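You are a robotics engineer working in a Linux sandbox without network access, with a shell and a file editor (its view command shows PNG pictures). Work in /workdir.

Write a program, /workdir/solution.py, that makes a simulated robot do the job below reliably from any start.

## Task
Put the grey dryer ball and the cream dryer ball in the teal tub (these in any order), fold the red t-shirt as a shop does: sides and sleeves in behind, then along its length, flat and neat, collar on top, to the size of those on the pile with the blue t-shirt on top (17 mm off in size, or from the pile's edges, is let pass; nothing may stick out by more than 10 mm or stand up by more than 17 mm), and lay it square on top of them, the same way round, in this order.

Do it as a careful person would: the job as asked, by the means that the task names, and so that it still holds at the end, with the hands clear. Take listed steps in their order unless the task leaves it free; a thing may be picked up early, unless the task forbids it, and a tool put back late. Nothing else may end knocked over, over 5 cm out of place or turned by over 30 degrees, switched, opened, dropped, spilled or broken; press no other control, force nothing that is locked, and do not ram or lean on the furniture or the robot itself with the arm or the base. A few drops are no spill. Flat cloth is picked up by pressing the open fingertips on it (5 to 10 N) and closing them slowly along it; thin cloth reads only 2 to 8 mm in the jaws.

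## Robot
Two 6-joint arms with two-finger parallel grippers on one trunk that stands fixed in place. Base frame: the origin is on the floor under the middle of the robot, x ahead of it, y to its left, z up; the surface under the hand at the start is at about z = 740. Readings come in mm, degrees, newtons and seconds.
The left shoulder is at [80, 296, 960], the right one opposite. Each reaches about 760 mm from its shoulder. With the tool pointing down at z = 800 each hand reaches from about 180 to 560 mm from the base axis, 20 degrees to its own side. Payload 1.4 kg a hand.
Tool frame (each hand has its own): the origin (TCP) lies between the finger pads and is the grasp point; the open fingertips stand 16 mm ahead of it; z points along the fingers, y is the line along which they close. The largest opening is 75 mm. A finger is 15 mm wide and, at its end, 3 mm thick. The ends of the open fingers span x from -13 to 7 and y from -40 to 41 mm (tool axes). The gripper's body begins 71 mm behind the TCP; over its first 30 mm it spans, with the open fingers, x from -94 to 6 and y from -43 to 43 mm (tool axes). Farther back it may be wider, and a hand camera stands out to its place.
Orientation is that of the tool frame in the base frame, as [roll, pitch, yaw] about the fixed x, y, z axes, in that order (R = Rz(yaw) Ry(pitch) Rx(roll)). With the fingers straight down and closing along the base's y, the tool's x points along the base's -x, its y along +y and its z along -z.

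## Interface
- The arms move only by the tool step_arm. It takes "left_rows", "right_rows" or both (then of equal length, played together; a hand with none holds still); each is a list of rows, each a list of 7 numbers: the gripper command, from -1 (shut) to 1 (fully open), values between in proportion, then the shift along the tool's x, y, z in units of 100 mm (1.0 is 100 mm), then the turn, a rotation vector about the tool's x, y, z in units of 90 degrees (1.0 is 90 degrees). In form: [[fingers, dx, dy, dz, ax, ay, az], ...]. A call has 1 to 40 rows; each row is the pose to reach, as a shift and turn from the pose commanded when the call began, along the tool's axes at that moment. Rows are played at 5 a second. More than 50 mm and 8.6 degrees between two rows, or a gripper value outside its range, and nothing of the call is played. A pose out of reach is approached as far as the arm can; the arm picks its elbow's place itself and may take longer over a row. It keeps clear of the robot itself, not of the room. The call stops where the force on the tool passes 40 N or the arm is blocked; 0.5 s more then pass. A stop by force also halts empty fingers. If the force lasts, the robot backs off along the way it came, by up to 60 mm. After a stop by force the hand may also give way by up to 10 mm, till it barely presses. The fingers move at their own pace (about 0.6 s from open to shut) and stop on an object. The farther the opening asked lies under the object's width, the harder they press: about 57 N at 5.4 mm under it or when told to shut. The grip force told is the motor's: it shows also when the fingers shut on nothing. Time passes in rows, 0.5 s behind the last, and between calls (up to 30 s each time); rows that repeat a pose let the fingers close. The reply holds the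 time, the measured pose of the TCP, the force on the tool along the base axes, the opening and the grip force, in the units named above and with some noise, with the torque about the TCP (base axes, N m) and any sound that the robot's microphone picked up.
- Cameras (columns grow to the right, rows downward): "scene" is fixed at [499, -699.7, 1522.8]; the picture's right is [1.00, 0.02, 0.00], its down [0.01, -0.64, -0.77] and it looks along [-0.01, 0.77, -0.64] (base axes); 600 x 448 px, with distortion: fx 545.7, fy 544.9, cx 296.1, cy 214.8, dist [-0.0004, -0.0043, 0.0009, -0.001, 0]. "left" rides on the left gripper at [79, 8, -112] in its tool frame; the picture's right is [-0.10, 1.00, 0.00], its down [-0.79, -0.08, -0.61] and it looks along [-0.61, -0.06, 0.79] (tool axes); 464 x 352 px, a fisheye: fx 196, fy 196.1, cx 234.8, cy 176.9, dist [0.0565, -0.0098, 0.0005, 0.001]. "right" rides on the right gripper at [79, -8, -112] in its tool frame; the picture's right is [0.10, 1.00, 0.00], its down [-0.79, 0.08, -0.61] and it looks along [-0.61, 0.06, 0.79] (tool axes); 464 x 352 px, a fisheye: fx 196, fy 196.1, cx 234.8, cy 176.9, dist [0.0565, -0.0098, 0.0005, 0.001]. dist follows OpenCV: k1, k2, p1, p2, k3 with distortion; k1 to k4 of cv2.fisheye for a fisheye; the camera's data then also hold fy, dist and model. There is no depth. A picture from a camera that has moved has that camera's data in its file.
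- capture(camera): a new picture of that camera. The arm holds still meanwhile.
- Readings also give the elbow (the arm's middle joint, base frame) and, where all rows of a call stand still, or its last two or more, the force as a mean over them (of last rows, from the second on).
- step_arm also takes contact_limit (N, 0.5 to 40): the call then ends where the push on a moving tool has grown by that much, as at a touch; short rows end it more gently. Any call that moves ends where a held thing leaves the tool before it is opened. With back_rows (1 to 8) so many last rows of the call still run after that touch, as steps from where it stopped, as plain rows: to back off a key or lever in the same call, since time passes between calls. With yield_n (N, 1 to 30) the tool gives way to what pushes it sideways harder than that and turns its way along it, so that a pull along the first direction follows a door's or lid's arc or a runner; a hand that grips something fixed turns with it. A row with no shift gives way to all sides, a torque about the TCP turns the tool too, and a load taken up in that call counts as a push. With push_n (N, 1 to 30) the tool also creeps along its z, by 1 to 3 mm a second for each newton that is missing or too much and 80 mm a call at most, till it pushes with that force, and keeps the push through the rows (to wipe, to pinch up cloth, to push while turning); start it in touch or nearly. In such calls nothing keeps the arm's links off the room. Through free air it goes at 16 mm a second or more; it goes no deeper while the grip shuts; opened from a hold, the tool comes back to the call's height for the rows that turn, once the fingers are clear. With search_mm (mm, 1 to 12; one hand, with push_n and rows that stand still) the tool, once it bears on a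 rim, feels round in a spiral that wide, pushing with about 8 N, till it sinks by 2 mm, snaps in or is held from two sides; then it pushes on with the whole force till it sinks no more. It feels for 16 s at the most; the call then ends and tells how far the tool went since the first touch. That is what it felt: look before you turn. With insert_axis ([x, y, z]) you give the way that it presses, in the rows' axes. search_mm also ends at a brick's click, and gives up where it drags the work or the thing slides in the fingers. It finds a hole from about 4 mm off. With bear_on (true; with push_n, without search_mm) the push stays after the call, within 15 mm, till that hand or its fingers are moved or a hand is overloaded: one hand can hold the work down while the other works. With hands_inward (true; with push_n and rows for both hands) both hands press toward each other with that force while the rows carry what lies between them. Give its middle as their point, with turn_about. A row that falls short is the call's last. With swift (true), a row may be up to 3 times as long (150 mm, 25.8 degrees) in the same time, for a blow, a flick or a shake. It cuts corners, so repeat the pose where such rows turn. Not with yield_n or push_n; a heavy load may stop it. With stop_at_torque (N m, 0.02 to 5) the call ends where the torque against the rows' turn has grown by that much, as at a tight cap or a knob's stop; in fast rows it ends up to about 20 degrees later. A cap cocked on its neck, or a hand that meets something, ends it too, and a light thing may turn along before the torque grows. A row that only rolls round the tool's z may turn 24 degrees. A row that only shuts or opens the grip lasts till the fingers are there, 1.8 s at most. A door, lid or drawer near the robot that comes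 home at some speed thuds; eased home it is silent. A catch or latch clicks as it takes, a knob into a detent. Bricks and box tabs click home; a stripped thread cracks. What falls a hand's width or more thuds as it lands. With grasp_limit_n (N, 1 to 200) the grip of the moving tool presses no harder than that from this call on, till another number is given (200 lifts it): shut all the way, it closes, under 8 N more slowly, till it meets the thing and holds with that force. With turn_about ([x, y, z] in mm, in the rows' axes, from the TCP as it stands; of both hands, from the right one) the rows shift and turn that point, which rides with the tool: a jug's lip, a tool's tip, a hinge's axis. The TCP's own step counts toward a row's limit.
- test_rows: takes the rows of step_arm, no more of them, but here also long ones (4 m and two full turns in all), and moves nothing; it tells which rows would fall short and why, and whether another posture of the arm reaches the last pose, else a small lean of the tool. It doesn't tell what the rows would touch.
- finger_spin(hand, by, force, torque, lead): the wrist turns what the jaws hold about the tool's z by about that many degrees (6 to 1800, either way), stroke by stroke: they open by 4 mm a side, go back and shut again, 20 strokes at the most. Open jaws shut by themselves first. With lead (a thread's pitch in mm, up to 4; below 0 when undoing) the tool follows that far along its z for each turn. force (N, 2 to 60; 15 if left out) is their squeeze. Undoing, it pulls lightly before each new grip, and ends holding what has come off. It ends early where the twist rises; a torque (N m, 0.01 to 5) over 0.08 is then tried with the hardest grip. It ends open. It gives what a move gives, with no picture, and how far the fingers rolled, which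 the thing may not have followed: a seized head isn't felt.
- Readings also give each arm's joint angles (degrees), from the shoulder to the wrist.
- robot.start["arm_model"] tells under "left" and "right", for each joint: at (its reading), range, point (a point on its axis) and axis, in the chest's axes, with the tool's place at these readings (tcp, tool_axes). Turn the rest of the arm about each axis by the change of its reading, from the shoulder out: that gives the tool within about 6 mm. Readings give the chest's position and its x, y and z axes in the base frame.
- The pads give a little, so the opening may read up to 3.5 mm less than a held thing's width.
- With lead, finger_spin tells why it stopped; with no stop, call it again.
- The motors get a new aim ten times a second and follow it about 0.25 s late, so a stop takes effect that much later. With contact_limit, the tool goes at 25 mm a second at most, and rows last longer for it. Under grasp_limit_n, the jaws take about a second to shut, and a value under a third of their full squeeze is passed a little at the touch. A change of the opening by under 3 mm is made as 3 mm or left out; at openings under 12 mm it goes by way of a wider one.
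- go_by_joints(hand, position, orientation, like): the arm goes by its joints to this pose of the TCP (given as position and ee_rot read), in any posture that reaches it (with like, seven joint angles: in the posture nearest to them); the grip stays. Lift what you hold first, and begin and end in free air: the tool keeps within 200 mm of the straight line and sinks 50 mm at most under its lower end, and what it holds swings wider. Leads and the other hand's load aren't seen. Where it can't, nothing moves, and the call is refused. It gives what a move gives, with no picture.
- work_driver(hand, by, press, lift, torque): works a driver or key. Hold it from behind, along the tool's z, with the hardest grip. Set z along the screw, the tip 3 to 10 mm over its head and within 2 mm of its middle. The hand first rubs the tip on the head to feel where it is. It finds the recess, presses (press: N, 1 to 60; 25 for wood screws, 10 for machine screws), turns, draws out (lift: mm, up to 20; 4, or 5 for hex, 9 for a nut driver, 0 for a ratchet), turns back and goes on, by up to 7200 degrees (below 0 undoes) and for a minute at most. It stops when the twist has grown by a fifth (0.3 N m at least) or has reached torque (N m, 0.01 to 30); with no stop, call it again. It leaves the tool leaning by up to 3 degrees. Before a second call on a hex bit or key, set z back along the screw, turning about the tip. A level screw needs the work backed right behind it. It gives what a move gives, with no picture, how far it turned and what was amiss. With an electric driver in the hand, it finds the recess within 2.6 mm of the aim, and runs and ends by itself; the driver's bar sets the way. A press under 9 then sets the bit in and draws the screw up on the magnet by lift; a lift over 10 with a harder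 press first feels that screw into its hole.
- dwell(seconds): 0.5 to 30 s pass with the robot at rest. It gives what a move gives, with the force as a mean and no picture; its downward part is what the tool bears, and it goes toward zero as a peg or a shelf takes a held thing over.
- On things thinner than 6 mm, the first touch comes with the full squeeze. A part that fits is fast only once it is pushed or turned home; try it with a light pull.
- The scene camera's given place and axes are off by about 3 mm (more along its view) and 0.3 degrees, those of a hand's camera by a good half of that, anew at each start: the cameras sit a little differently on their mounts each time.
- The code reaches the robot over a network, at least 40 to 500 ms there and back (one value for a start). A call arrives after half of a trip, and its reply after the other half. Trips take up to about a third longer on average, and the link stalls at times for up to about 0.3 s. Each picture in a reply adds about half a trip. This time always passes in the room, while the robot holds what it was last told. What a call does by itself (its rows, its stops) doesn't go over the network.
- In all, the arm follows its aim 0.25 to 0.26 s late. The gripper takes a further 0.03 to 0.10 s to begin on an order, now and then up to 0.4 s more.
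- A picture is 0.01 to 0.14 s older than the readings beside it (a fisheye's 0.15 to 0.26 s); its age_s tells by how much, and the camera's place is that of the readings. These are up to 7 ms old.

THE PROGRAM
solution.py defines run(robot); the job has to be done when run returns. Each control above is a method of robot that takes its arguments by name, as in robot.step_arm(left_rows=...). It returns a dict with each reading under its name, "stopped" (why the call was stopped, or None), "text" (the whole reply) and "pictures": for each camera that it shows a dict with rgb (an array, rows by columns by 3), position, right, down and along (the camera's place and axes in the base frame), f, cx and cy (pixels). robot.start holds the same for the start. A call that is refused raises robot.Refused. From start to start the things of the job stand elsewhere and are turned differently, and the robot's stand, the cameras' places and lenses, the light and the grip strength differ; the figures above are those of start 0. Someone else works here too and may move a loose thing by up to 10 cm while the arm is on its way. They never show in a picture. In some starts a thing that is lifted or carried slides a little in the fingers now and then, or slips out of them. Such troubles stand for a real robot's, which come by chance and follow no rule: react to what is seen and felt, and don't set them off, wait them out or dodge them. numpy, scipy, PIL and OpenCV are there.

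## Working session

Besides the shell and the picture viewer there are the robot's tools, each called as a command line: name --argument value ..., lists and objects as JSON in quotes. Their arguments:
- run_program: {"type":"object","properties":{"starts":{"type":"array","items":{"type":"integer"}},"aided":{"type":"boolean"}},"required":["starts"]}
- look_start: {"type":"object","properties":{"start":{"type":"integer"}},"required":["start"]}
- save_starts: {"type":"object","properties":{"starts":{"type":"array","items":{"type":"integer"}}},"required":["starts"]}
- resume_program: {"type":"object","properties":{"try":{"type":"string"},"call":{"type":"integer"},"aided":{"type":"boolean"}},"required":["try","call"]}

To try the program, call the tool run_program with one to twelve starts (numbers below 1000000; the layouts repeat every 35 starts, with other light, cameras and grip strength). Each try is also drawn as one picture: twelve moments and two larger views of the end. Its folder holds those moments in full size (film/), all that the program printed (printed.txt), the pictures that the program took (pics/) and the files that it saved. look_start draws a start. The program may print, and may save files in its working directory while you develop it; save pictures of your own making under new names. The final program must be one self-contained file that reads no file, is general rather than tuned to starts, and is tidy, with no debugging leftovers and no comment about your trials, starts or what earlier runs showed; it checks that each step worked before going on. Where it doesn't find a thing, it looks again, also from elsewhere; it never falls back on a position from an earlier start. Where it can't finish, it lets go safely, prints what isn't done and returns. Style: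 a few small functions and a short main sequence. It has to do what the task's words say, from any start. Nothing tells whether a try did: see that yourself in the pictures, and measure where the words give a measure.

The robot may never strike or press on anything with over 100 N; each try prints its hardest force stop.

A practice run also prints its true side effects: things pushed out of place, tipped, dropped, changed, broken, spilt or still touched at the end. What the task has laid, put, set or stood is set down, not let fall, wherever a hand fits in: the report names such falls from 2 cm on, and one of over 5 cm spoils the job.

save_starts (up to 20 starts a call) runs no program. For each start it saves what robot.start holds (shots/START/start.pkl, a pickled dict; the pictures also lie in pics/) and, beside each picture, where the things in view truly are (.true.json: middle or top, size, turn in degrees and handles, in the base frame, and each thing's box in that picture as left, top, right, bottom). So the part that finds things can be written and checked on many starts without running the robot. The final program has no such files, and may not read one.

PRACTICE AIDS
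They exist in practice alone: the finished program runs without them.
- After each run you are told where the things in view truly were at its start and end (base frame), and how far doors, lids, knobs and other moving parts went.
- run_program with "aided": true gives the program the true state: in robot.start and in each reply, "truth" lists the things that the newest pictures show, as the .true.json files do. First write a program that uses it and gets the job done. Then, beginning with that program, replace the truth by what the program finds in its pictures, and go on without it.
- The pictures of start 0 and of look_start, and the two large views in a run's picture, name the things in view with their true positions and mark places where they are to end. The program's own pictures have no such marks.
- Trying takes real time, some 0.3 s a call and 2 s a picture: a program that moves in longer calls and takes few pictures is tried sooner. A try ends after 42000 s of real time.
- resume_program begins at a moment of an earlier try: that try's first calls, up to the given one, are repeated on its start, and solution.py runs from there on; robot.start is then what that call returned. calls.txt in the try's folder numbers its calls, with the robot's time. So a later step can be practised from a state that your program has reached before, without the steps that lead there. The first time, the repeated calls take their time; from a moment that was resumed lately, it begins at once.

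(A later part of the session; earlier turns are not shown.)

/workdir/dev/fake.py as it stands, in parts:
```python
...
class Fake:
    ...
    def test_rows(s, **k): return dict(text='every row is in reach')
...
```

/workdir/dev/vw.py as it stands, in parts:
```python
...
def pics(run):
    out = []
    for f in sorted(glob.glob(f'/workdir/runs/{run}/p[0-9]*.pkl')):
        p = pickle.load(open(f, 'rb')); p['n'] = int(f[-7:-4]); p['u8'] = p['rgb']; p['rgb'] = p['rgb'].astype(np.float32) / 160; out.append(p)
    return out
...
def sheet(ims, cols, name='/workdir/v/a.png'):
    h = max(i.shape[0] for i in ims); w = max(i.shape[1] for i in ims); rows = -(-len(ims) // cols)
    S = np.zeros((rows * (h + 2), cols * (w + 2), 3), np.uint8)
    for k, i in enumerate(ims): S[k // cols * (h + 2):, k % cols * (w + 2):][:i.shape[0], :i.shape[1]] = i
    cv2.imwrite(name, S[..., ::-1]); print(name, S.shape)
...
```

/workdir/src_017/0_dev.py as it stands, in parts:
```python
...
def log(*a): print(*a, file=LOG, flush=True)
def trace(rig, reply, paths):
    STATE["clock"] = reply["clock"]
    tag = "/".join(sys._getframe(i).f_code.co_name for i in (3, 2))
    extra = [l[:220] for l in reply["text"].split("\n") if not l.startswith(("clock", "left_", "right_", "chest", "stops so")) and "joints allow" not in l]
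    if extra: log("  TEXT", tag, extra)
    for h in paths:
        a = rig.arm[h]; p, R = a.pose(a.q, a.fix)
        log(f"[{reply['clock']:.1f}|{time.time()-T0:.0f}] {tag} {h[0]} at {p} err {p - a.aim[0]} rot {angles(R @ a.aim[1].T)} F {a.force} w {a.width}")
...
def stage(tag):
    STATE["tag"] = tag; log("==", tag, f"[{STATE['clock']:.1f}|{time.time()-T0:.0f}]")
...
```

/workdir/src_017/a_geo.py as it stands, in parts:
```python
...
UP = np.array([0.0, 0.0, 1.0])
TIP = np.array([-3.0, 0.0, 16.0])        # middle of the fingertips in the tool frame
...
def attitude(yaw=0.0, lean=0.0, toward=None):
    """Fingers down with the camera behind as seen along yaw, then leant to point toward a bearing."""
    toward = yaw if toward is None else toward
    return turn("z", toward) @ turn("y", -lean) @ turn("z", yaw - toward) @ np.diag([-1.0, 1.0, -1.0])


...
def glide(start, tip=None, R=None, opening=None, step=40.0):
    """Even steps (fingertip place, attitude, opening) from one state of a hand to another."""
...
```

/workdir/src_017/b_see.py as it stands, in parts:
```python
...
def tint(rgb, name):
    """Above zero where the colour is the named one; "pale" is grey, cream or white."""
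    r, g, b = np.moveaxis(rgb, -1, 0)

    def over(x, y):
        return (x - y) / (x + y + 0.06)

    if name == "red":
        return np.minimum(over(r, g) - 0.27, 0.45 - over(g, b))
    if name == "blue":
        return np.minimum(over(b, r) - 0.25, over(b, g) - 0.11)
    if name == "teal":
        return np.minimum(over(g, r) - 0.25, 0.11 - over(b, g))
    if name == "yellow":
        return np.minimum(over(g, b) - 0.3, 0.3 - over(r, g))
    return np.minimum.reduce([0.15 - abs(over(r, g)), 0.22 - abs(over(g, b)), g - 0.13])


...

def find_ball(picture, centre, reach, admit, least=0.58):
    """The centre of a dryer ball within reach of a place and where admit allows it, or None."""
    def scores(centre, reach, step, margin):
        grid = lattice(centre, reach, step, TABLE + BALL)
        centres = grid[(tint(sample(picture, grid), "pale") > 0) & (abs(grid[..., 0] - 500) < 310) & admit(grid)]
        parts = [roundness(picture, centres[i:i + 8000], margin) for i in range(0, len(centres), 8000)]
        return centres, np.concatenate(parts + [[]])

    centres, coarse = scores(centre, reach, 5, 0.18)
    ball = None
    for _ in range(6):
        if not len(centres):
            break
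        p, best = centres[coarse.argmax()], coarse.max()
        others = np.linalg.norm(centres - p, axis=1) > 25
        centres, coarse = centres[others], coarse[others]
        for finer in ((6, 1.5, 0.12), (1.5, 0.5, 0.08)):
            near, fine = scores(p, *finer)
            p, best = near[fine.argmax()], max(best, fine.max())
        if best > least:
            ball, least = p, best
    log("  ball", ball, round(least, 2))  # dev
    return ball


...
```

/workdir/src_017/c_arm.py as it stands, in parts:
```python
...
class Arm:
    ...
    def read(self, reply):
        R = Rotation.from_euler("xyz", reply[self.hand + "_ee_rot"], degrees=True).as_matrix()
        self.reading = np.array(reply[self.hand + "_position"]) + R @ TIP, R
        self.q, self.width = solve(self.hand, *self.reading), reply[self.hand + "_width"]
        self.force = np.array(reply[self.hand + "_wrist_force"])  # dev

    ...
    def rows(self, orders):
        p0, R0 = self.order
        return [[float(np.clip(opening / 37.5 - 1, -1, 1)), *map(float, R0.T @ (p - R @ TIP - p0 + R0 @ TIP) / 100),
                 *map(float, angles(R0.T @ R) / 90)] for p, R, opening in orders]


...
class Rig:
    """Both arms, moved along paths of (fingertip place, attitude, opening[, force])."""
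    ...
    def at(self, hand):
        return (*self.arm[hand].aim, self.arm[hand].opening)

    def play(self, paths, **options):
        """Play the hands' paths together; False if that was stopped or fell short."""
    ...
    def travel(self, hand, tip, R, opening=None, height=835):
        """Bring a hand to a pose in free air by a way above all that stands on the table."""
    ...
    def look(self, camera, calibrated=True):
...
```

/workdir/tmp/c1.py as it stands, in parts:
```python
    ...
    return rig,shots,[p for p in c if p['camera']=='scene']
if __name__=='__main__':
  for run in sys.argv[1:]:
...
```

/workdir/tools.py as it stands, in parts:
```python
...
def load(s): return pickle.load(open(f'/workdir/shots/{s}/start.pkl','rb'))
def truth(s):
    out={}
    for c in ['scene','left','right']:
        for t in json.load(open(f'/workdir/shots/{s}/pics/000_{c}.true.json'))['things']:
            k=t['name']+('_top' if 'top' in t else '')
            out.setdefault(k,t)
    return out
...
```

View /workdir/v/a.png

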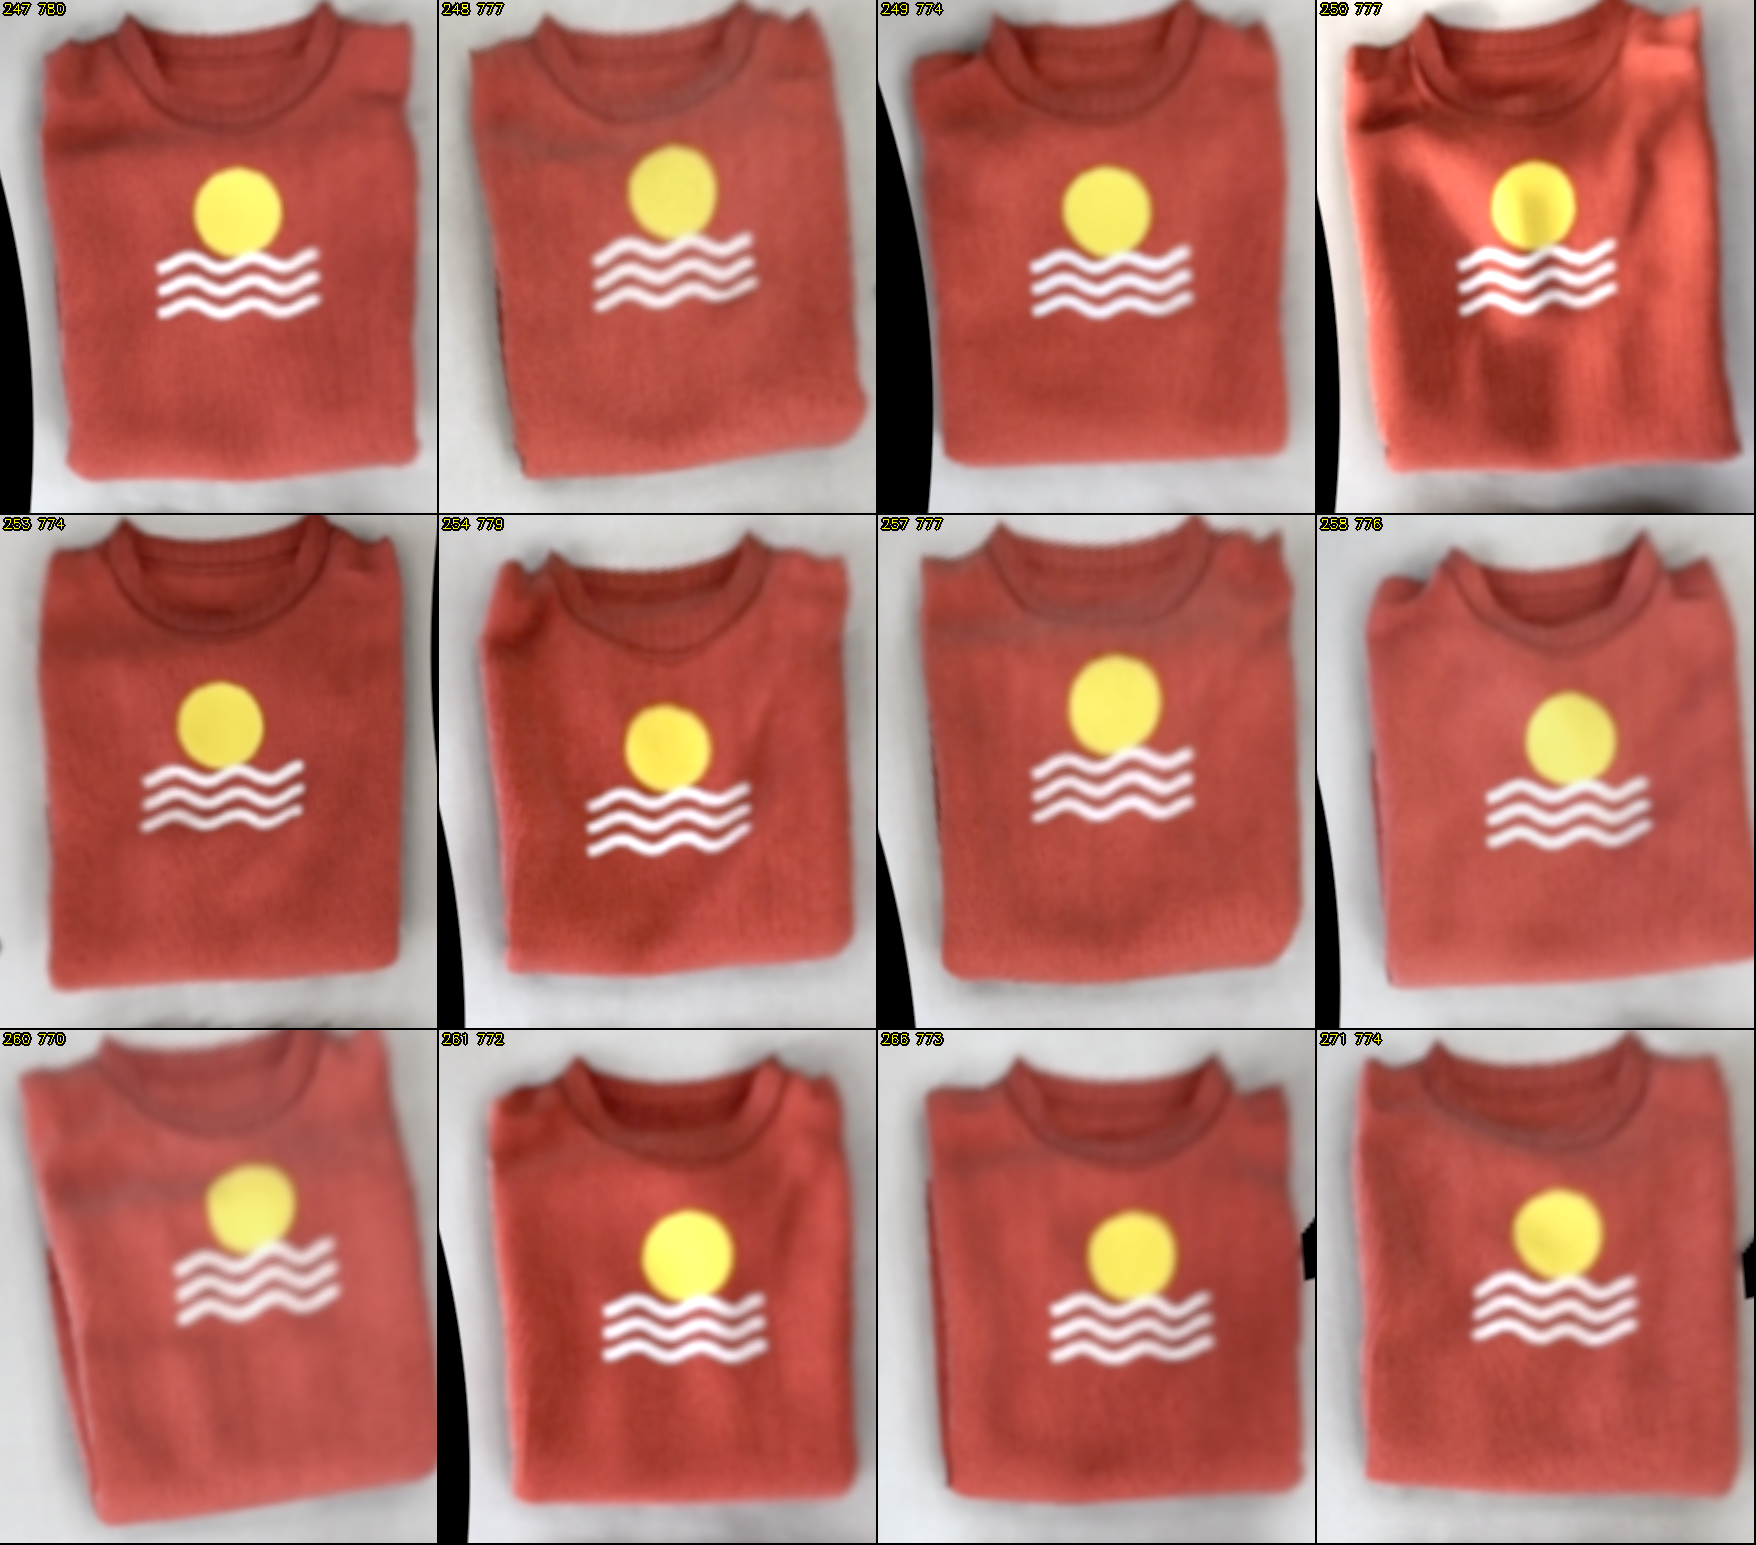

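```bash
cd /workdir && sed -n '/== balls/,/== flat/p' runs/017_start249/log.txt | cut -c1-190 | head -70; grep FIX runs/017_start249/log.txt; python - <<'E'
import sys; sys.path.insert(0,'/workdir')
import tools, numpy as np
for k in range(35):
    T=tools.truth(k); print(k, [T[c+' dryer ball']['centre'][:2] for c in ('grey','cream') if c+' dryer ball' in T], end='; ')
E
```

```text
== balls [71.2|192]
[75.1|200] travel/play r at [ 268.5 -449.5  958.9] err [-1.5  0.5 -1.1] rot [0.3 0.5 0.1] F [-2.3  1.5 -0.4] w 75.0
  pic 21 scene views balls
  shape teal [422.7 388.2   0.9] 298
[79.6|213] travel/play l at [421.4 354.3 964.9] err [-1.3  1.2 -0.1] rot [0.2 0.3 0.1] F [-3.3 -0.1 -1.3] w 75.0
  pic 22 left locate balls
  shape teal [421.8 381.5  -0.1] 480
  pic 23 left stow_balls balls
  ball None 0.58
  ball None 0.58
[84.5|227] travel/play l at [270.1 450.8 959.5] err [ 0.1  0.8 -0.5] rot [ 0.3  0.  -0.3] F [2.6 2.1 1.5] w 75.0
  pic 24 scene views balls
  ball [226.  254.  765.5] 0.87
  TEXT travel/play ["left hand out of reach, approached as far as the arm can: row 10 (row 10: the arm would meet the robot's body; short by 7.0 mm and 0.0 degrees)"]
[88.4|238] travel/play l at [232.1 252.5 824.3] err [ 6.1 -1.5  3.8] rot [-0.2  0.   0.4] F [2.9 0.8 1. ] w 75.0
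  TEXT travel/play ["left hand out of reach, approached as far as the arm can: row 1 (row 1: the arm would meet the robot's body; short by 7.0 mm and 0.0 degrees)"]
[89.4|241] travel/play l at [232.  252.5 824.3] err [ 6.  -1.5  3.8] rot [-0.2  0.   0.4] F [ 2.1  0.5 -0.4] w 75.0
  TEXT travel/play ["left hand out of reach, approached as far as the arm can: row 1 (row 1: the arm would meet the robot's body; short by 7.0 mm and 0.0 degrees)"]
[90.3|243] travel/play l at [232.  252.5 824.3] err [ 6.  -1.5  3.8] rot [-0.2  0.1  0.4] F [2.2 0.4 0.5] w 75.0
  pic 25 left take_ball balls
  ball None 0.58
[93.5|252] travel/play l at [269.7 449.8 957.1] err [-0.3 -0.2 -2.9] rot [ 0.1  0.5 -0.3] F [-0.1 -0.8 -1.2] w 75.0
[94.5|255] travel/play l at [270.4 449.4 958.8] err [ 0.4 -0.6 -1.2] rot [-0.1  0.2 -0.3] F [ 0.  -0.3 -3.2] w 75.0
[97.7|262] travel/play r at [ 383.2 -131.9  965.8] err [-2.1  0.7 -1. ] rot [0.1 0.3 0.2] F [-4.4 -2.6 -2.5] w 75.0
  pic 26 right views balls
  ball [ 465.5 -362.   765.5] 0.9
[101.0|272] travel/play r at [ 465.3 -364.   822.8] err [-0.2 -2.   2.3] rot [-0.1 -0.4 -0.3] F [-4.7  1.3 -0.2] w 75.0
  pic 27 right take_ball balls
  ball [ 464.  -362.   765.5] 0.93
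[103.2|278] take_ball/play r at [ 464.  -363.5  759.1] err [ 0.  -1.5  1.6] rot [-0.  -0.2 -0.3] F [ 0.8 -1.   0.3] w 75.0
[106.8|290] take_ball/play r at [ 462.7 -362.6  756.9] err [-1.3 -0.6 -0.6] rot [ 0.   0.1 -0.5] F [-1.4 -0.6  0.9] w 51.0
[111.8|306] carry/play r at [420.5  21.  796.2] err [-0.5  2.   2.6] rot [0.3 0.2 0.2] F [4.9 4.6 0. ] w 51.0
[113.3|326] set_ball_down/play r at [419.6  20.1 764.7] err [-1.4  1.1  1.1] rot [0.3 0.1 0.1] F [0.3 1.  1.1] w 51.0
[115.7|435] release_ball/play r at [416.1  15.5 828.7] err [-1.1 -0.  -4.5] rot [-0.3  0.6  0.2] F [-4.2 -3.3 -2.9] w 63.0
[119.4|447] travel/play r at [ 270.7 -450.9  959.4] err [ 0.7 -0.9 -0.6] rot [-0.1  0.  -0.2] F [ 2.3 -1.   0.6] w 63.0
[123.0|458] travel/play l at [424.7  19.6 826.3] err [4.7 1.6 5.8] rot [-0.2 -1.   0.3] F [-3.3  3.1  1.5] w 75.0
  pic 28 left take_ball balls
  ball [424.5  17.  765.5] 0.99
[125.2|466] take_ball/play l at [426.5  18.3 768.1] err [3.2 0.2 5. ] rot [-0.  -0.7  0.2] F [ 0.3 -1.   0.9] w 75.0
[128.6|505] take_ball/play l at [424.2  20.4 763.6] err [0.9 2.2 0.5] rot [ 0.3 -0.3  0.1] F [-4.1  2.8  0. ] w 50.1
[133.1|553] carry/play l at [464.2 384.  821.8] err [0.5 2.5 4.3] rot [ 0.2 -0.4 -0.1] F [-10.4  -2.5   0.1] w 50.1
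  pic 29 left put_in_tub balls
  shape teal [424.1 385.6  -0.1] 288
[135.6|567] set_ball_down/play l at [469.6 386.1 768.8] err [3.5 0.6 4.3] rot [ 0.2 -0.6 -0.1] F [ 1.  -0.1  1.2] w 50.1
[138.1|577] release_ball/play l at [466.9 385.8 835.9] err [0.7 0.3 1.4] rot [ 0.1 -0.1 -0. ] F [-3.2 -1.2 -2.2] w 63.0
[141.8|586] travel/play l at [421.4 347.4 967.6] err [-0.4  0.9  2.6] rot [-0.1 -0.4  0.4] F [ 3.4  0.3 -0.2] w 75.0
  pic 30 left locate balls
  shape teal [421.4 381.6   0.1] 482
  pic 31 left stow_balls balls
  ball [469.4 379.1 765.5] 0.98
  ball None 0.58
[146.7|601] travel/play l at [271.  450.9 962. ] err [1.  0.9 2. ] rot [ 0.4 -0.8  0.1] F [1.3 0.9 0.7] w 75.0
  pic 32 scene views balls
  ball [226.  254.  765.5] 0.88
  TEXT travel/play ["left hand out of reach, approached as far as the arm can: row 10 (row 10: the arm would meet the robot's body; short by 4.0 mm and 0.0 degrees)"]
[150.4|615] travel/play l at [234.5 254.  822.8] err [8.5 0.  2.3] rot [-0.3 -0.8  0.2] F [ 4.6 -1.3 -0.3] w 75.0
  TEXT travel/play ["left hand out of reach, approached as far as the arm can: row 1 (row 1: the arm would meet the robot's body; short by 10.0 mm and 1.0 degrees)"]
[151.3|618] travel/play l at [234.3 254.  822.8] err [8.3 0.  2.3] rot [-0.3 -0.8  0.2] F [ 2.8  0.3 -1.1] w 75.0
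  TEXT travel/play ["left hand out of reach, approached as far as the arm can: row 1 (row 1: the arm would meet the robot's body; short by 9.0 mm and 1.0 degrees)"]
[152.3|621] travel/play l at [234.3 254.  822.8] err [8.3 0.  2.3] rot [-0.3 -0.8  0.2] F [3.7 0.5 0.2] w 75.0
  pic 33 left take_ball balls
  ball [223.5 248.5 765.5] 0.66
  TEXT take_ball/play ["left hand out of reach, approached as far as the arm can: row 1 (row 1: the arm would meet the robot's body; short by 33.0 mm and 1.0 degrees)"]
[153.7|626] take_ball/play l at [234.2 254.  822.7] err [10.7  5.5 65.2] rot [-0.3 -0.8  0.2] F [ 2.8  0.6 -0.3] w 75.0
[155.8|630] release_ball/play l at [234.1 253.7 895.4] err [ 0.4 -0.5  2.7] rot [-0.1 -0.5 -0.1] F [ 0.8  1.  -1.7] w 75.0
[158.6|636] travel/play l at [267.1 451.3 962.3] err [-2.9  1.3  2.3] rot [ 0.1 -0.3 -0.2] F [-2.6 -1.9 -1.2] w 75.0
[159.5|639] travel/play l at [270.1 449.7 960.5] err [ 0.1 -0.3  0.5] rot [ 0.1 -0.2  0.4] F [-4.9 -1.7 -2.6] w 75.0
[162.7|646] travel/play r at [ 384.8 -132.4  968.1] err [-0.5  0.2  1.3] rot [0.2 0.1 0.3] F [-2.8 -0.8 -1.3] w 75.0
  pic 34 right views balls
  ball [224.5 250.  765.5] 0.62
FIX {'left': [-0.015, 0.02, -0.306, 2.47, 1.983, 0.703, 8.483, -2.318, -2.476, -0.278, 0.787, 0.539, -0.325, -0.432, -0.064], 'right': [0.253, 0.262, -0.746, -5.709, 0.164, 2.811, -27.425, -5.798, 3.351, -1.04, 0.632, 0.412, -0.053, -0.449, -0.025]}
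0 [[389.0, 312.0], [704.0, -203.0]]; 1 [[312.0, 242.0], [564.0, -354.0]]; 2 [[357.0, 220.0], [499.0, -374.0]]; 3 [[413.0, 252.0], [617.0, -267.0]]; 4 [[224.0, 248.0], [461.0, -359.0]]; 5 [[385.0, 298.0], [494.0, -268.0]]; 6 [[321.0, 271.0], [573.0, -299.0]]; 7 [[384.0, 302.0], [579.0, -287.0]]; 8 [[370.0, 246.0], [502.0, -294.0]]; 9 [[416.0, 258.0], [620.0, -266.0]]; 10 [[291.0, 190.0], [651.0, -343.0]]; 11 [[289.0, 163.0], [520.0, -376.0]]; 12 [[476.0, 268.0], [676.0, -262.0]]; 13 [[286.0, 153.0], [613.0, -303.0]]; 14 [[385.0, 136.0], [658.0, -459.0]]; 15 [[343.0, 161.0], [685.0, -429.0]]; 16 [[307.0, 191.0], [479.0, -375.0]]; 17 [[296.0, 147.0], [619.0, -357.0]]; 18 [[443.0, 239.0], [611.0, -406.0]]; 19 [[341.0, 332.0], [581.0, -208.0]]; 20 [[279.0, 193.0], [476.0, -408.0]]; 21 [[367.0, 169.0], [394.0, -300.0]]; 22 [[432.0, 159.0], [599.0, -388.0]]; 23 [[311.0, 214.0], [502.0, -330.0]]; 24 [[341.0, 223.0], [491.0, -365.0]]; 25 [[349.0, 272.0], [537.0, -288.0]]; 26 [[372.0, 187.0], [404.0, -240.0]]; 27 [[372.0, 171.0], [623.0, -522.0]]; 28 [[293.0, 182.0], [580.0, -367.0]]; 29 [[380.0, 117.0], [545.0, -423.0]]; 30 [[345.0, 143.0], [627.0, -351.0]]; 31 [[426.0, 162.0], [616.0, -376.0]]; 32 [[438.0, 266.0], [585.0, -289.0]]; 33 [[452.0, 217.0], [576.0, -381.0]]; 34 [[381.0, 307.0], [596.0, -221.0]]; 
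```

```bash
cd /workdir && sed -n '/== balls/,/== flat/p' runs/017_start249/log.txt | cut -c1-190 | sed -n 70,110p; grep -l "meet the robot" runs/01[3-7]_*/log.txt; ls runs | grep -E "start(4|39|74|109|144|179|214)$"; grep -h "TEXT" runs/01[4-7]_*/log.txt | sed 's/[0-9.]\+/N/g' | sort | uniq -c | sort -rn | head
```

```text
  ball [224.5 250.  765.5] 0.62
[166.6|656] travel/play r at [ 269.8 -449.7  960.3] err [-0.2  0.3  0.3] rot [0.  0.2 0.1] F [ 0.9 -0.6 -0.5] w 75.0
[169.6|665] travel/play l at [233.4 248.1 822.7] err [ 8.9 -1.9  2.2] rot [-0.1 -0.6  0.6] F [ 4.3 -0.3 -0.6] w 75.0
  pic 35 left take_ball balls
  ball [223.  248.5 765.5] 0.63
[171.8|671] take_ball/play l at [231.9 247.3 758.2] err [ 8.9 -1.2  0.7] rot [-0.2 -0.5  0.6] F [0.8 0.4 2.6] w 75.0
[175.1|682] take_ball/play l at [230.8 247.7 757.9] err [ 7.8 -0.8  0.4] rot [-0.2 -0.3  0.7] F [-0.4  0.6  1. ] w 50.4
[178.3|694] carry/play l at [385.5 379.4 819.6] err [ 6.2 -2.1  2.1] rot [ 0.1 -0.3  0.1] F [-4.1 -1.5 -0.5] w 50.4
  pic 36 left put_in_tub balls
  shape teal [414.3 384.8  -0.7] 218
[180.8|705] set_ball_down/play l at [380.2 384.8 766.8] err [ 7.9 -0.5  2.3] rot [ 0.2 -0.5  0.1] F [ 0.5 -0.2  3. ] w 50.4
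[183.1|712] release_ball/play l at [375.7 383.7 836.1] err [ 3.4 -1.6  1.6] rot [ 0.  -0.3  0.2] F [-0.8 -1.1 -1.9] w 63.4
[186.7|720] travel/play l at [425.9 346.1 966.9] err [ 4.5 -0.4  1.9] rot [-0.1 -0.4  0.3] F [-2.3  0.3 -3.1] w 75.0
  pic 37 left locate balls
  shape teal [421.1 382.    0.2] 482
  pic 38 left stow_balls balls
  ball [469.6 379.5 765.5] 0.99
  ball [373.1 379.  765.5] 0.98
== flat [186.7|724]
runs/013_start127/log.txt
runs/015_start179/log.txt
runs/016_start211/log.txt
runs/017_start249/log.txt
015_start179
     15   TEXT travel/play ['right hand out of reach, approached as far as the arm can: row N (row N: the arm would meet the other arm; short by N mm and N degrees)']
      7   TEXT travel/play ["left hand out of reach, approached as far as the arm can: row N (row N: the arm would meet the robot's body; short by N mm and N degrees)"]
      5   TEXT pinch/play ['right hand out of reach, approached as far as the arm can: row N (row N: the arm would meet the other arm; short by N mm and N degrees)']
      3   TEXT travel/play ["right hand out of reach, approached as far as the arm can: row N (row N: the arm would meet the robot's body; short by N mm and N degrees)"]
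      1   TEXT take_ball/play ["left hand out of reach, approached as far as the arm can: row N (row N: the arm would meet the robot's body; short by N mm and N degrees)"]
      1   TEXT pat/play ["right hand out of reach, approached as far as the arm can: row N (row N: the arm would meet the robot's body; short by N mm and N degrees)"]
      1   TEXT go/play ["stopped in row N (left hand): the force on the tool changed by as much as was asked; the commanded pose now lies on the row's line, as far along as the tool got"]
      1   TEXT fold_side/play ['stopped in row N (left hand): the held thing left the tool; the commanded pose is now the measured one']
      1   TEXT carry/play ['stopped in row N (right hand): the held thing left the tool; the commanded pose is now the measured one']
```

```bash
cd /workdir && cat src/0_dev.py src/1_var.py src/a_geo.py src/b_see.py src/c_arm.py > solution.py && cat >> solution.py <<'E'

def tour(rig, tag):
    stage(tag)
    for p, yaw in (((400, 200, 860), -20), ((330, 330, 900), 10), ((450, 380, 850), 20)):
        rig.play({"left": glide(rig.at("left"), np.array(p, float), attitude(yaw))})

def run(robot):
    rig = Rig(robot); arm = rig.arm["left"]
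    tour(rig, "before"); tour(rig, "before")
    stage("short")
    rig.play({"left": glide(rig.at("left"), np.array([215., 250, 822]), attitude(-18))})
    rig.play({"left": glide(rig.at("left"), np.array([330., 250, 900]), attitude(0))})
    tour(rig, "after"); tour(rig, "after")
    tip, R = arm.order
    t = time.time()
    reply = robot.go_by_joints(hand="left", position=(tip - R @ TIP).tolist(), orientation=Rotation.from_matrix(R).as_euler("xyz", degrees=True).tolist(), like=robot.dwell(seconds=0.5)["left_joint angles"])
    log(reply["text"]); log(list(reply)); arm.read(reply); trace(rig, reply, ["left"])
    tour(rig, "resynced"); tour(rig, "resynced")
    stage("lean")
    for lean in (-12, -23):
        for x in (224, 205):
            R = attitude(-18, lean, 0); p = np.array([x, 248., 765.5])
            rig.travel("left", p - R[:, 2] * 25 + 30 * UP, R, 75); rig.look("left")
            log(lean, x, robot.test_rows(left_rows=arm.rows([(p + R[:, 2] * 8, R, 75)]))["text"][:300])
E
echo ok
```

```text
ok
```

run_program --starts '[249,39]' --aided true

```text
start 249: the program ran to its end; ended at 46 s after 35 calls; force stops 0; side effects: none; picture: runs/018_start249/film.png
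truly, at the start (base frame, mm): grey dryer ball middle [224.0, 248.0, 764.0], turned -76.0 degrees; teal tub top [420.0, 380.0, 744.0], turned -90.0 degrees; cream dryer ball middle [461.0, -359.0, 764.0], turned -99.0 degrees; red t-shirt middle [406.0, 30.0, 742.0], its own corners (two of the hem, then the upper outer ends) [[174.0, -137.0, 742.0], [175.0, 196.0, 742.0], [521.0, 282.0, 743.0], [521.0, -223.0, 743.0]], the middle of its top edge [609.0, 30.0, 742.0], 100% lying open; folded blue t-shirt middle [279.0, -367.0, 771.0], turned -88.0 degrees; folded yellow t-shirt middle [278.0, -364.0, 750.0], turned -91.0 degrees; teal tub middle [420.0, 380.0, 762.0], turned -90.0 degrees
truly, at the end (base frame, mm): grey dryer ball middle [224.0, 248.0, 764.0], turned -76.0 degrees; teal tub top [420.0, 380.0, 744.0], turned -90.0 degrees; cream dryer ball middle [461.0, -359.0, 764.0], turned -99.0 degrees; red t-shirt middle [406.0, 30.0, 742.0], its own corners (two of the hem, then the upper outer ends) [[174.0, -137.0, 742.0], [175.0, 196.0, 742.0], [521.0, 282.0, 743.0], [521.0, -223.0, 743.0]], the middle of its top edge [609.0, 30.0, 742.0], 100% lying open; folded blue t-shirt middle [279.0, -367.0, 771.0], turned -88.0 degrees; folded yellow t-shirt middle [278.0, -364.0, 750.0], turned -91.0 degrees; teal tub middle [420.0, 380.0, 762.0], turned -90.0 degrees

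start 39: the program ran to its end; ended at 40 s after 35 calls; force stops 0; side effects: none; picture: runs/018_start39/film.png
truly, at the start (base frame, mm): grey dryer ball middle [224.0, 248.0, 764.0], turned -76.0 degrees; teal tub top [420.0, 380.0, 744.0], turned -90.0 degrees; cream dryer ball middle [461.0, -359.0, 764.0], turned -99.0 degrees; red t-shirt middle [406.0, 30.0, 742.0], its own corners (two of the hem, then the upper outer ends) [[174.0, -137.0, 742.0], [175.0, 196.0, 742.0], [521.0, 282.0, 743.0], [521.0, -223.0, 743.0]], the middle of its top edge [609.0, 30.0, 742.0], 100% lying open; folded blue t-shirt middle [279.0, -367.0, 771.0], turned -88.0 degrees; folded yellow t-shirt middle [278.0, -364.0, 750.0], turned -91.0 degrees; teal tub middle [420.0, 380.0, 762.0], turned -90.0 degrees
truly, at the end (base frame, mm): grey dryer ball middle [224.0, 248.0, 764.0], turned -76.0 degrees; teal tub top [420.0, 380.0, 744.0], turned -90.0 degrees; cream dryer ball middle [461.0, -359.0, 764.0], turned -99.0 degrees; red t-shirt middle [406.0, 30.0, 742.0], its own corners (two of the hem, then the upper outer ends) [[174.0, -137.0, 742.0], [175.0, 196.0, 742.0], [521.0, 282.0, 743.0], [521.0, -223.0, 743.0]], the middle of its top edge [609.0, 30.0, 742.0], 100% lying open; folded blue t-shirt middle [279.0, -367.0, 771.0], turned -88.0 degrees; teal tub middle [420.0, 380.0, 762.0], turned -90.0 degrees; folded yellow t-shirt middle [278.0, -364.0, 750.0], turned -91.0 degrees
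```

```bash
cd /workdir && cut -c1-220 runs/018_start249/log.txt; echo; grep -v "^left\|^right\|^chest" runs/018_start39/log.txt | cut -c1-160; python - <<'E'
import sys; sys.path.insert(0,'/workdir/dev')
from vw import *
ims=[]
for p in [q for q in pics('017_start249') if q['n'] in (25,33,35)]+pics('018_start249')[:3]:
    ims.append(np.clip(p['whole']*1.2,0,255).astype(np.uint8))
sheet(ims,3)
E
```

```text
== before [0.0|1]
[1.7|4] tour/play l at [402.  199.5 857.6] err [ 2.  -0.5 -2.4] rot [ 0.1 -0.  -0.2] F [-3.   0.1  1.1] w 75.0
[3.2|7] tour/play l at [330.5 330.4 899.1] err [ 0.5  0.4 -0.9] rot [ 0.4  0.3 -0.3] F [ 3.4 -0.5  0.4] w 75.0
[4.8|10] tour/play l at [448.5 378.7 850.5] err [-1.5 -1.3  0.5] rot [ 0.1  0.  -0.3] F [-8.5 -1.4 -1.4] w 75.0
== before [4.8|10]
[6.7|15] tour/play l at [397.5 199.  855.6] err [-2.5 -1.  -4.4] rot [-0.1  0.6  0.1] F [ 1.1 -0.6 -1. ] w 75.0
[8.5|20] tour/play l at [328.4 330.  899.3] err [-1.6 -0.  -0.7] rot [ 0.2 -0.1 -0.2] F [5.3 0.6 0.2] w 75.0
[10.0|23] tour/play l at [447.7 377.7 851.1] err [-2.3 -2.3  1.1] rot [ 0.1 -0.1 -0.1] F [-9.  -3.  -0.9] w 75.0
== short [10.0|23]
  TEXT run/play ["left hand out of reach, approached as far as the arm can: row 7 (row 7: the arm would meet the robot's body; short by 12.0 mm and 2.0 degrees)"]
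[12.2|27] run/play l at [227.3 254.8 824.3] err [12.3  4.8  2.3] rot [-0.3 -0.1  2.2] F [ 4.3 -1.4 -1.3] w 75.0
[13.8|31] run/play l at [327.3 250.6 898.5] err [-2.7  0.6 -1.5] rot [ 0.2  0.4 -0.6] F [-6.6 -0.5 -1.1] w 75.0
== after [13.8|31]
[15.1|34] tour/play l at [398.4 198.8 859.3] err [-1.6 -1.2 -0.7] rot [ 0.1 -0.1 -0.2] F [-6.6  2.1 -1.5] w 75.0
[16.9|38] tour/play l at [328.6 328.4 897.6] err [-1.4 -1.6 -2.4] rot [ 0.6  0.1 -0.8] F [3.4 1.2 1. ] w 75.0
[18.4|42] tour/play l at [450.6 377.5 848.8] err [ 0.6 -2.5 -1.2] rot [ 0.5  0.1 -0.7] F [-8.8 -1.8 -1.1] w 75.0
== after [18.4|42]
[20.4|47] tour/play l at [396.1 198.1 855.3] err [-3.9 -1.9 -4.7] rot [ 0.3  0.5 -0.4] F [-0.9 -0.2 -0.7] w 75.0
[22.2|52] tour/play l at [328.8 328.8 898.5] err [-1.2 -1.2 -1.5] rot [ 0.4  0.1 -0.6] F [ 2.4 -1.8  1.5] w 75.0
[23.8|55] tour/play l at [449.9 375.8 849.5] err [-0.1 -4.2 -0.5] rot [ 0.4  0.1 -0.7] F [-7.6 -1.6 -1.3] w 75.0
clock: 26.0
left_position: [447.0, 378.5, 866.2]
left_ee_rot: [179.8, 0.1, -160.1]
left_wrist_force: [-2.8, -0.9, -0.2]
left_ft_torque: [0.03, -0.01, -0.02]
left_width: 75.0
left_grasp_force: 0.2
left_joint angles: [-12.2, 40.6, 0.0, 75.5, 63.9, 90.2, 7.7]
left_elbow: [246.9, 341.1, 1160.1]
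right_position: [286.8, -425.7, 952.2]
right_ee_rot: [-179.1, 0.0, 179.5]
right_wrist_force: [0.2, 0.7, -0.3]
right_ft_torque: [0.01, 0.0, 0.02]
right_width: 75.0
right_grasp_force: 0.0
right_joint angles: [-24.5, 5.8, 0.0, 104.8, 69.1, 90.8, -24.0]
right_elbow: [102.9, -319.2, 1223.0]
chest position: [0.1, 0.1, 960.1]
chest axes: [[1.0, 0.0, 0.0], [0.0, 1.0, 0.0], [0.0, 0.0, 1.0]]
['stopped', 'text', 'clock', 'left_position', 'left_ee_rot', 'left_wrist_force', 'left_ft_torque', 'left_width', 'left_grasp_force', 'left_joint angles', 'left_elbow', 'right_position', 'right_ee_rot', 'right_wrist_force
[26.0|60] <module>/run l at [449.8 379.6 850.2] err [-0.2 -0.4  0.2] rot [ 0.2 -0.  -0.1] F [-2.8 -0.9 -0.2] w 75.0
== resynced [26.0|60]
[28.0|64] tour/play l at [399.7 200.6 860.7] err [-0.3  0.6  0.7] rot [-0.2 -0.   0.1] F [ 4.9 -0.8 -0.1] w 75.0
[29.8|67] tour/play l at [331.3 329.9 899.1] err [ 1.3 -0.1 -0.9] rot [ 0.1  0.1 -0. ] F [ 2.9 -0.6  0.8] w 75.0
[31.4|71] tour/play l at [448.5 377.7 849.1] err [-1.5 -2.3 -0.9] rot [ 0.1 -0.1 -0.4] F [-8.6 -2.6 -1.3] w 75.0
== resynced [31.4|71]
[33.3|76] tour/play l at [397.2 199.2 856.7] err [-2.8 -0.8 -3.3] rot [-0.1  0.5  0.1] F [ 1.3 -0.9 -0.3] w 75.0
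[35.1|79] tour/play l at [331.3 330.7 899.5] err [ 1.3  0.7 -0.5] rot [ 0.1  0.2 -0.2] F [ 5.6 -1.5  0.7] w 75.0
[36.7|83] tour/play l at [449.3 380.5 851.2] err [-0.7  0.5  1.2] rot [ 0.1  0.  -0.1] F [-8.4 -3.6 -0.5] w 75.0
== lean [36.7|83]
[39.4|89] travel/play l at [229.4 249.  820.4] err [0.2 1.  0.4] rot [ 0.4 -0.1 -0.2] F [ 4.5  0.6 -1.4] w 75.0
[40.4|91] travel/play l at [228.7 247.8 819.8] err [-0.5 -0.2 -0.2] rot [-0.   0.   0.1] F [ 2.9  0.2 -0.5] w 75.0
  pic 1 left run lean
-12 224 every row is in reach
[42.0|96] travel/play l at [211.1 248.4 819.2] err [ 0.9  0.4 -0.8] rot [0.1 0.1 0.2] F [ 3.9  0.4 -0.9] w 75.0
  pic 2 left run lean
-12 205 every row is in reach
[43.7|101] travel/play l at [232.9 247.5 818. ] err [-0.9 -0.5 -0.5] rot [ 0.1 -0.1 -0.3] F [-5.  -0.7  1.6] w 75.0
  pic 3 left run lean
-23 224 every row is in reach
[45.3|105] travel/play l at [212.9 247.8 818. ] err [-1.8 -0.2 -0.6] rot [-0.2  0.5  0.2] F [ 2.5  0.3 -1.4] w 75.0
  pic 4 left run lean
-23 205 every row is in reach

== before [0.0|1]
[1.4|4] tour/play l at [398.4 199.5 857.9] err [-1.6 -0.5 -2.1] rot [ 0.1 -0.1 -0.1] F [-7.1  1.2 -2. ] w 75.0
[3.0|7] tour/play l at [331.9 328.4 901. ] err [ 1.9 -1.6  1. ] rot [ 0.2 -0.1 -0.3] F [ 1.6 -0.8  0. ] w 75.0
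[4.4|10] tour/play l at [449.1 378.7 853.7] err [-0.9 -1.3  3.7] rot [ 0.1 -0.2 -0. ] F [-8.2 -2.2 -0.9] w 75.0
== before [4.4|10]
[6.2|14] tour/play l at [398.4 199.5 855.9] err [-1.6 -0.5 -4.1] rot [-0.3  0.1  0.1] F [ 7.7 -2.1 -0.5] w 75.0
[7.8|18] tour/play l at [329.8 331.9 897.4] err [-0.2  1.9 -2.6] rot [ 0.2 -0.1 -0.1] F [ 4.6 -0.2  0.3] w 75.0
[9.2|22] tour/play l at [447.  378.5 848.8] err [-3.  -1.5 -1.2] rot [ 0.1 -0.1 -0.2] F [-7.4 -2.3 -1.5] w 75.0
== short [9.2|22]
  TEXT run/play ["left hand out of reach, approached as far as the arm can: row 7 (row 7: the arm would meet the robot's body; short by 17.0 mm and 2.0 degrees)
[11.2|25] run/play l at [227.8 256.5 823.3] err [12.8  6.5  1.3] rot [-0.4 -0.2  2.6] F [0.3 1.5 0.3] w 75.0
[12.6|29] run/play l at [332.9 251.3 898.3] err [ 2.9  1.3 -1.7] rot [ 0.1  0.5 -0.4] F [-5.6  0.4 -2.1] w 75.0
== after [12.6|29]
[13.8|32] tour/play l at [402.  199.6 859.9] err [ 2.  -0.4 -0.1] rot [ 0.1 -0.3  0.2] F [-7.5  2.9 -0.8] w 75.0
[15.4|36] tour/play l at [331.  334.2 900.8] err [1.  4.2 0.8] rot [ 0.6  0.4 -0.2] F [ 5.4 -1.1  0. ] w 75.0
[16.7|40] tour/play l at [450.9 380.4 851.4] err [0.9 0.4 1.4] rot [ 0.6  0.2 -0.3] F [-8.8 -1.6 -0.3] w 75.0
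== after [16.7|40]
[18.5|46] tour/play l at [401.  200.6 858.9] err [ 1.   0.6 -1.1] rot [ 0.3  0.3 -0. ] F [ 6.1 -2.   0. ] w 75.0
[20.1|50] tour/play l at [334.  330.2 900.4] err [4.  0.2 0.4] rot [ 0.5  0.3 -0.5] F [ 5.4 -0.8 -0.2] w 75.0
[21.5|54] tour/play l at [450.9 380.7 851. ] err [0.9 0.7 1. ] rot [ 0.5  0.2 -0.2] F [-9.5 -2.1 -0.6] w 75.0
clock: 23.4
['stopped', 'text', 'clock', 'left_position', 'left_ee_rot', 'left_wrist_force', 'left_ft_torque', 'left_width', 'left_grasp_force', 'left_joint angles', 'left_
[23.4|59] <module>/run l at [451.1 380.4 849.2] err [ 1.1  0.4 -0.8] rot [ 0.4  0.1 -0.2] F [2.3 0.1 0.6] w 75.0
== resynced [23.4|59]
[25.2|64] tour/play l at [398.8 199.7 858.1] err [-1.2 -0.3 -1.9] rot [-0.1  0.1  0.1] F [ 5.4 -1.2  0.4] w 75.0
[26.7|68] tour/play l at [330.1 329.7 902. ] err [ 0.1 -0.3  2. ] rot [ 0.3  0.1 -0.1] F [4.4 1.1 0.6] w 75.0
[28.1|71] tour/play l at [447.3 378.6 852.8] err [-2.7 -1.4  2.8] rot [ 0.1 -0.1 -0.2] F [-0.9 -1.1 -0.2] w 75.0
== resynced [28.1|71]
[29.9|75] tour/play l at [399.  201.4 856.3] err [-1.   1.4 -3.7] rot [-0.1  0.3  0.3] F [ 4.9 -2.1 -0.8] w 75.0
[31.5|78] tour/play l at [330.3 332.4 899.1] err [ 0.3  2.4 -0.9] rot [-0.   0.2 -0.1] F [ 1.3 -0.5  0.9] w 75.0
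[32.9|81] tour/play l at [449.2 380.8 851.3] err [-0.8  0.8  1.3] rot [ 0.1 -0.2  0.1] F [-8.1 -1.5 -1. ] w 75.0
== lean [32.9|81]
[35.5|86] travel/play l at [229.3 249.6 819.7] err [ 0.1  1.6 -0.3] rot [ 0.2 -0.  -0.1] F [4.2 0.3 0. ] w 75.0
[36.3|88] travel/play l at [228.6 247.6 819.9] err [-0.6 -0.4 -0.1] rot [ 0.3 -0.1 -0.1] F [ 3.4 -0.9 -1.1] w 75.0
  pic 1 left run lean
-12 224 every row is in reach
[37.3|92] travel/play l at [210.4 249.4 820.6] err [0.2 1.4 0.6] rot [ 0.3 -0.1  0. ] F [ 3.3 -0.1  0. ] w 75.0
  pic 2 left run lean
-12 205 every row is in reach
[38.5|95] travel/play l at [232.7 249.3 819.5] err [-1.1  1.3  1. ] rot [-0.1 -0.2 -0.3] F [-3.7  0.7 -0.1] w 75.0
  pic 3 left run lean
-23 224 every row is in reach
[39.5|99] travel/play l at [215.1 249.1 818.3] err [ 0.3  1.1 -0.2] rot [0.3 0.4 0.1] F [ 3.3  0.3 -0.6] w 75.0
  pic 4 left run lean
-23 205 every row is in reach
/workdir/v/a.png (708, 1398, 3)
```

View /workdir/v/a.png

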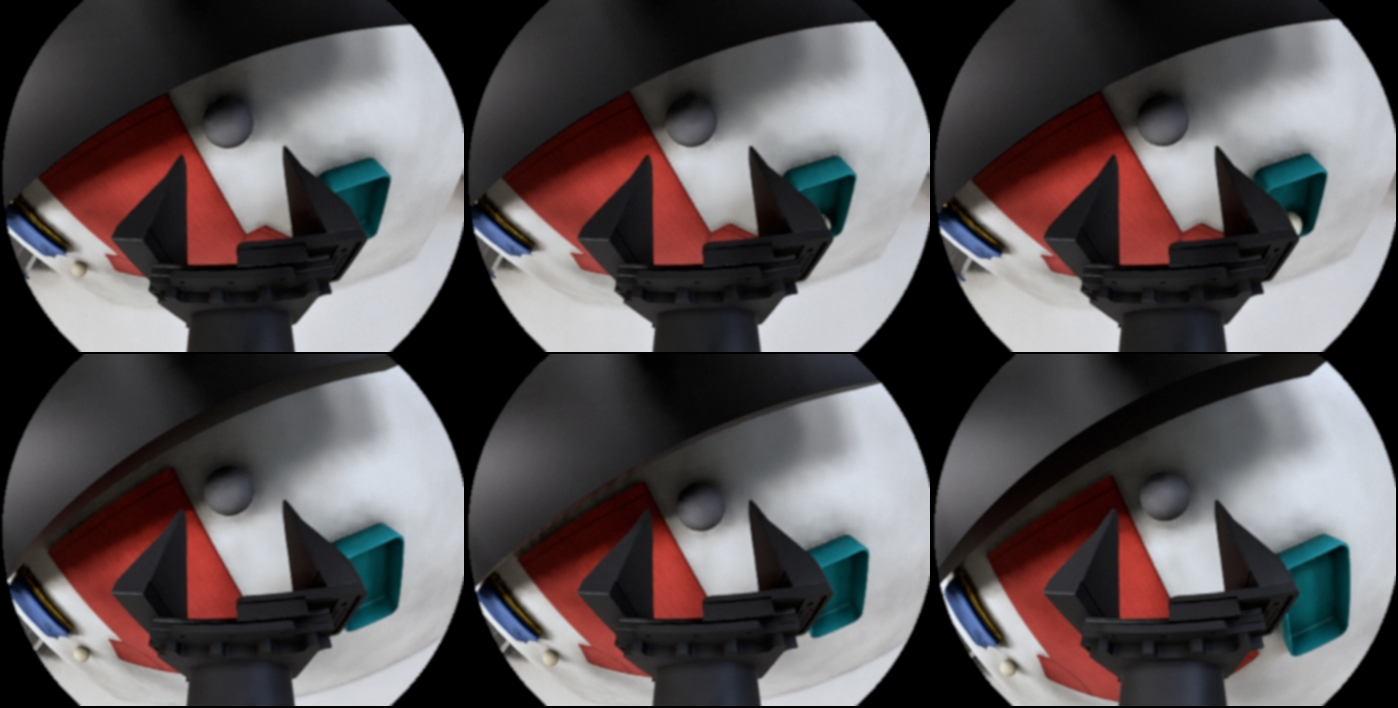

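```bash
cd /workdir && cat > tmp/t3.py <<'E'
import sys, glob; sys.path.insert(0,'/workdir/dev')
import vw, re, numpy as np, pickle
from multiprocessing import Pool
src=open('/workdir/src/b_see.py').read()
def work(f):
    p=pickle.load(open(f,'rb'))
    if p['tag'] not in ('take_ball','views','stow_balls') or p['stage']!='balls': return None
    p['rgb']=p['rgb'].astype(np.float32)/160
    balls=[np.array(p['truth'][c+' dryer ball']['centre']) for c in ('grey','cream') if c+' dryer ball' in p['truth']]
    if not balls: return None
    out=[]
    for thr in (0.13,0.07,0.04):
        G=dict(vw.G); exec(src.replace('g - 0.13',f'g - {thr}'),G); sc=[]
        G['log']=lambda *a: sc.append(a[2])
        if p['tag']=='take_ball':
            c=min(balls,key=lambda b:np.linalg.norm((b-p['position'])[:2])); reach=135
            G['find_ball'](p,c,20,lambda at: at[...,0]>0,0.01)
        else:
            c=(480,0); reach=650; sc.append(1)
        G['find_ball'](p,c,reach,lambda at: np.all([np.linalg.norm((at-b)[...,:2],axis=-1)>40 for b in balls],axis=0),0.01)
        out+=sc
    return p['tag']+p['camera'][0], f, out
if __name__=='__main__':
    fs=[f for f in glob.glob('/workdir/runs/01[67]_*/p0[23]*.pkl')]
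    R=[r for r in Pool(4).map(work,fs) if r]
    for tag in sorted({r[0] for r in R}):
        a=np.array([r[2] for r in R if r[0]==tag]); print(tag,len(a)); print('  low true',np.sort(a[:,0::2],0)[:5].T.tolist()); print('  high false',np.sort(a[:,1::2],0)[-5:].T.tolist())
E
nproc; time python tmp/t3.py
```

```text
2
stow_ballsl 71
  low true [[1.0, 1.0, 1.0, 1.0, 1.0], [1.0, 1.0, 1.0, 1.0, 1.0], [1.0, 1.0, 1.0, 1.0, 1.0]]
  high false [[0.53, 0.53, 0.54, 0.55, 0.57], [0.53, 0.53, 0.54, 0.55, 0.57], [0.53, 0.53, 0.54, 0.55, 0.57]]
take_balll 54
  low true [[0.01, 0.56, 0.62, 0.65, 0.66], [0.01, 0.59, 0.65, 0.65, 0.71], [0.01, 0.64, 0.65, 0.68, 0.74]]
  high false [[0.51, 0.51, 0.52, 0.53, 0.56], [0.51, 0.51, 0.52, 0.53, 0.56], [0.51, 0.51, 0.52, 0.53, 0.56]]
take_ballr 25
  low true [[0.84, 0.84, 0.87, 0.88, 0.89], [0.84, 0.84, 0.87, 0.88, 0.89], [0.84, 0.84, 0.87, 0.88, 0.89]]
  high false [[0.38, 0.39, 0.43, 0.43, 0.47], [0.38, 0.39, 0.43, 0.43, 0.47], [0.38, 0.39, 0.43, 0.43, 0.47]]
viewsl 1
  low true [[1.0], [1.0], [1.0]]
  high false [[0.52], [0.52], [0.52]]
viewsr 7
  low true [[1.0, 1.0, 1.0, 1.0, 1.0], [1.0, 1.0, 1.0, 1.0, 1.0], [1.0, 1.0, 1.0, 1.0, 1.0]]
  high false [[0.4, 0.41, 0.45, 0.47, 0.75], [0.4, 0.41, 0.45, 0.47, 0.75], [0.4, 0.41, 0.45, 0.47, 0.75]]
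viewss 72
  low true [[1.0, 1.0, 1.0, 1.0, 1.0], [1.0, 1.0, 1.0, 1.0, 1.0], [1.0, 1.0, 1.0, 1.0, 1.0]]
  high false [[0.64, 0.65, 0.65, 0.69, 0.7], [0.64, 0.65, 0.65, 0.69, 0.7], [0.65, 0.65, 0.65, 0.69, 0.7]]
real	2m8.836s
user	3m27.865s
sys	0m41.146s
```

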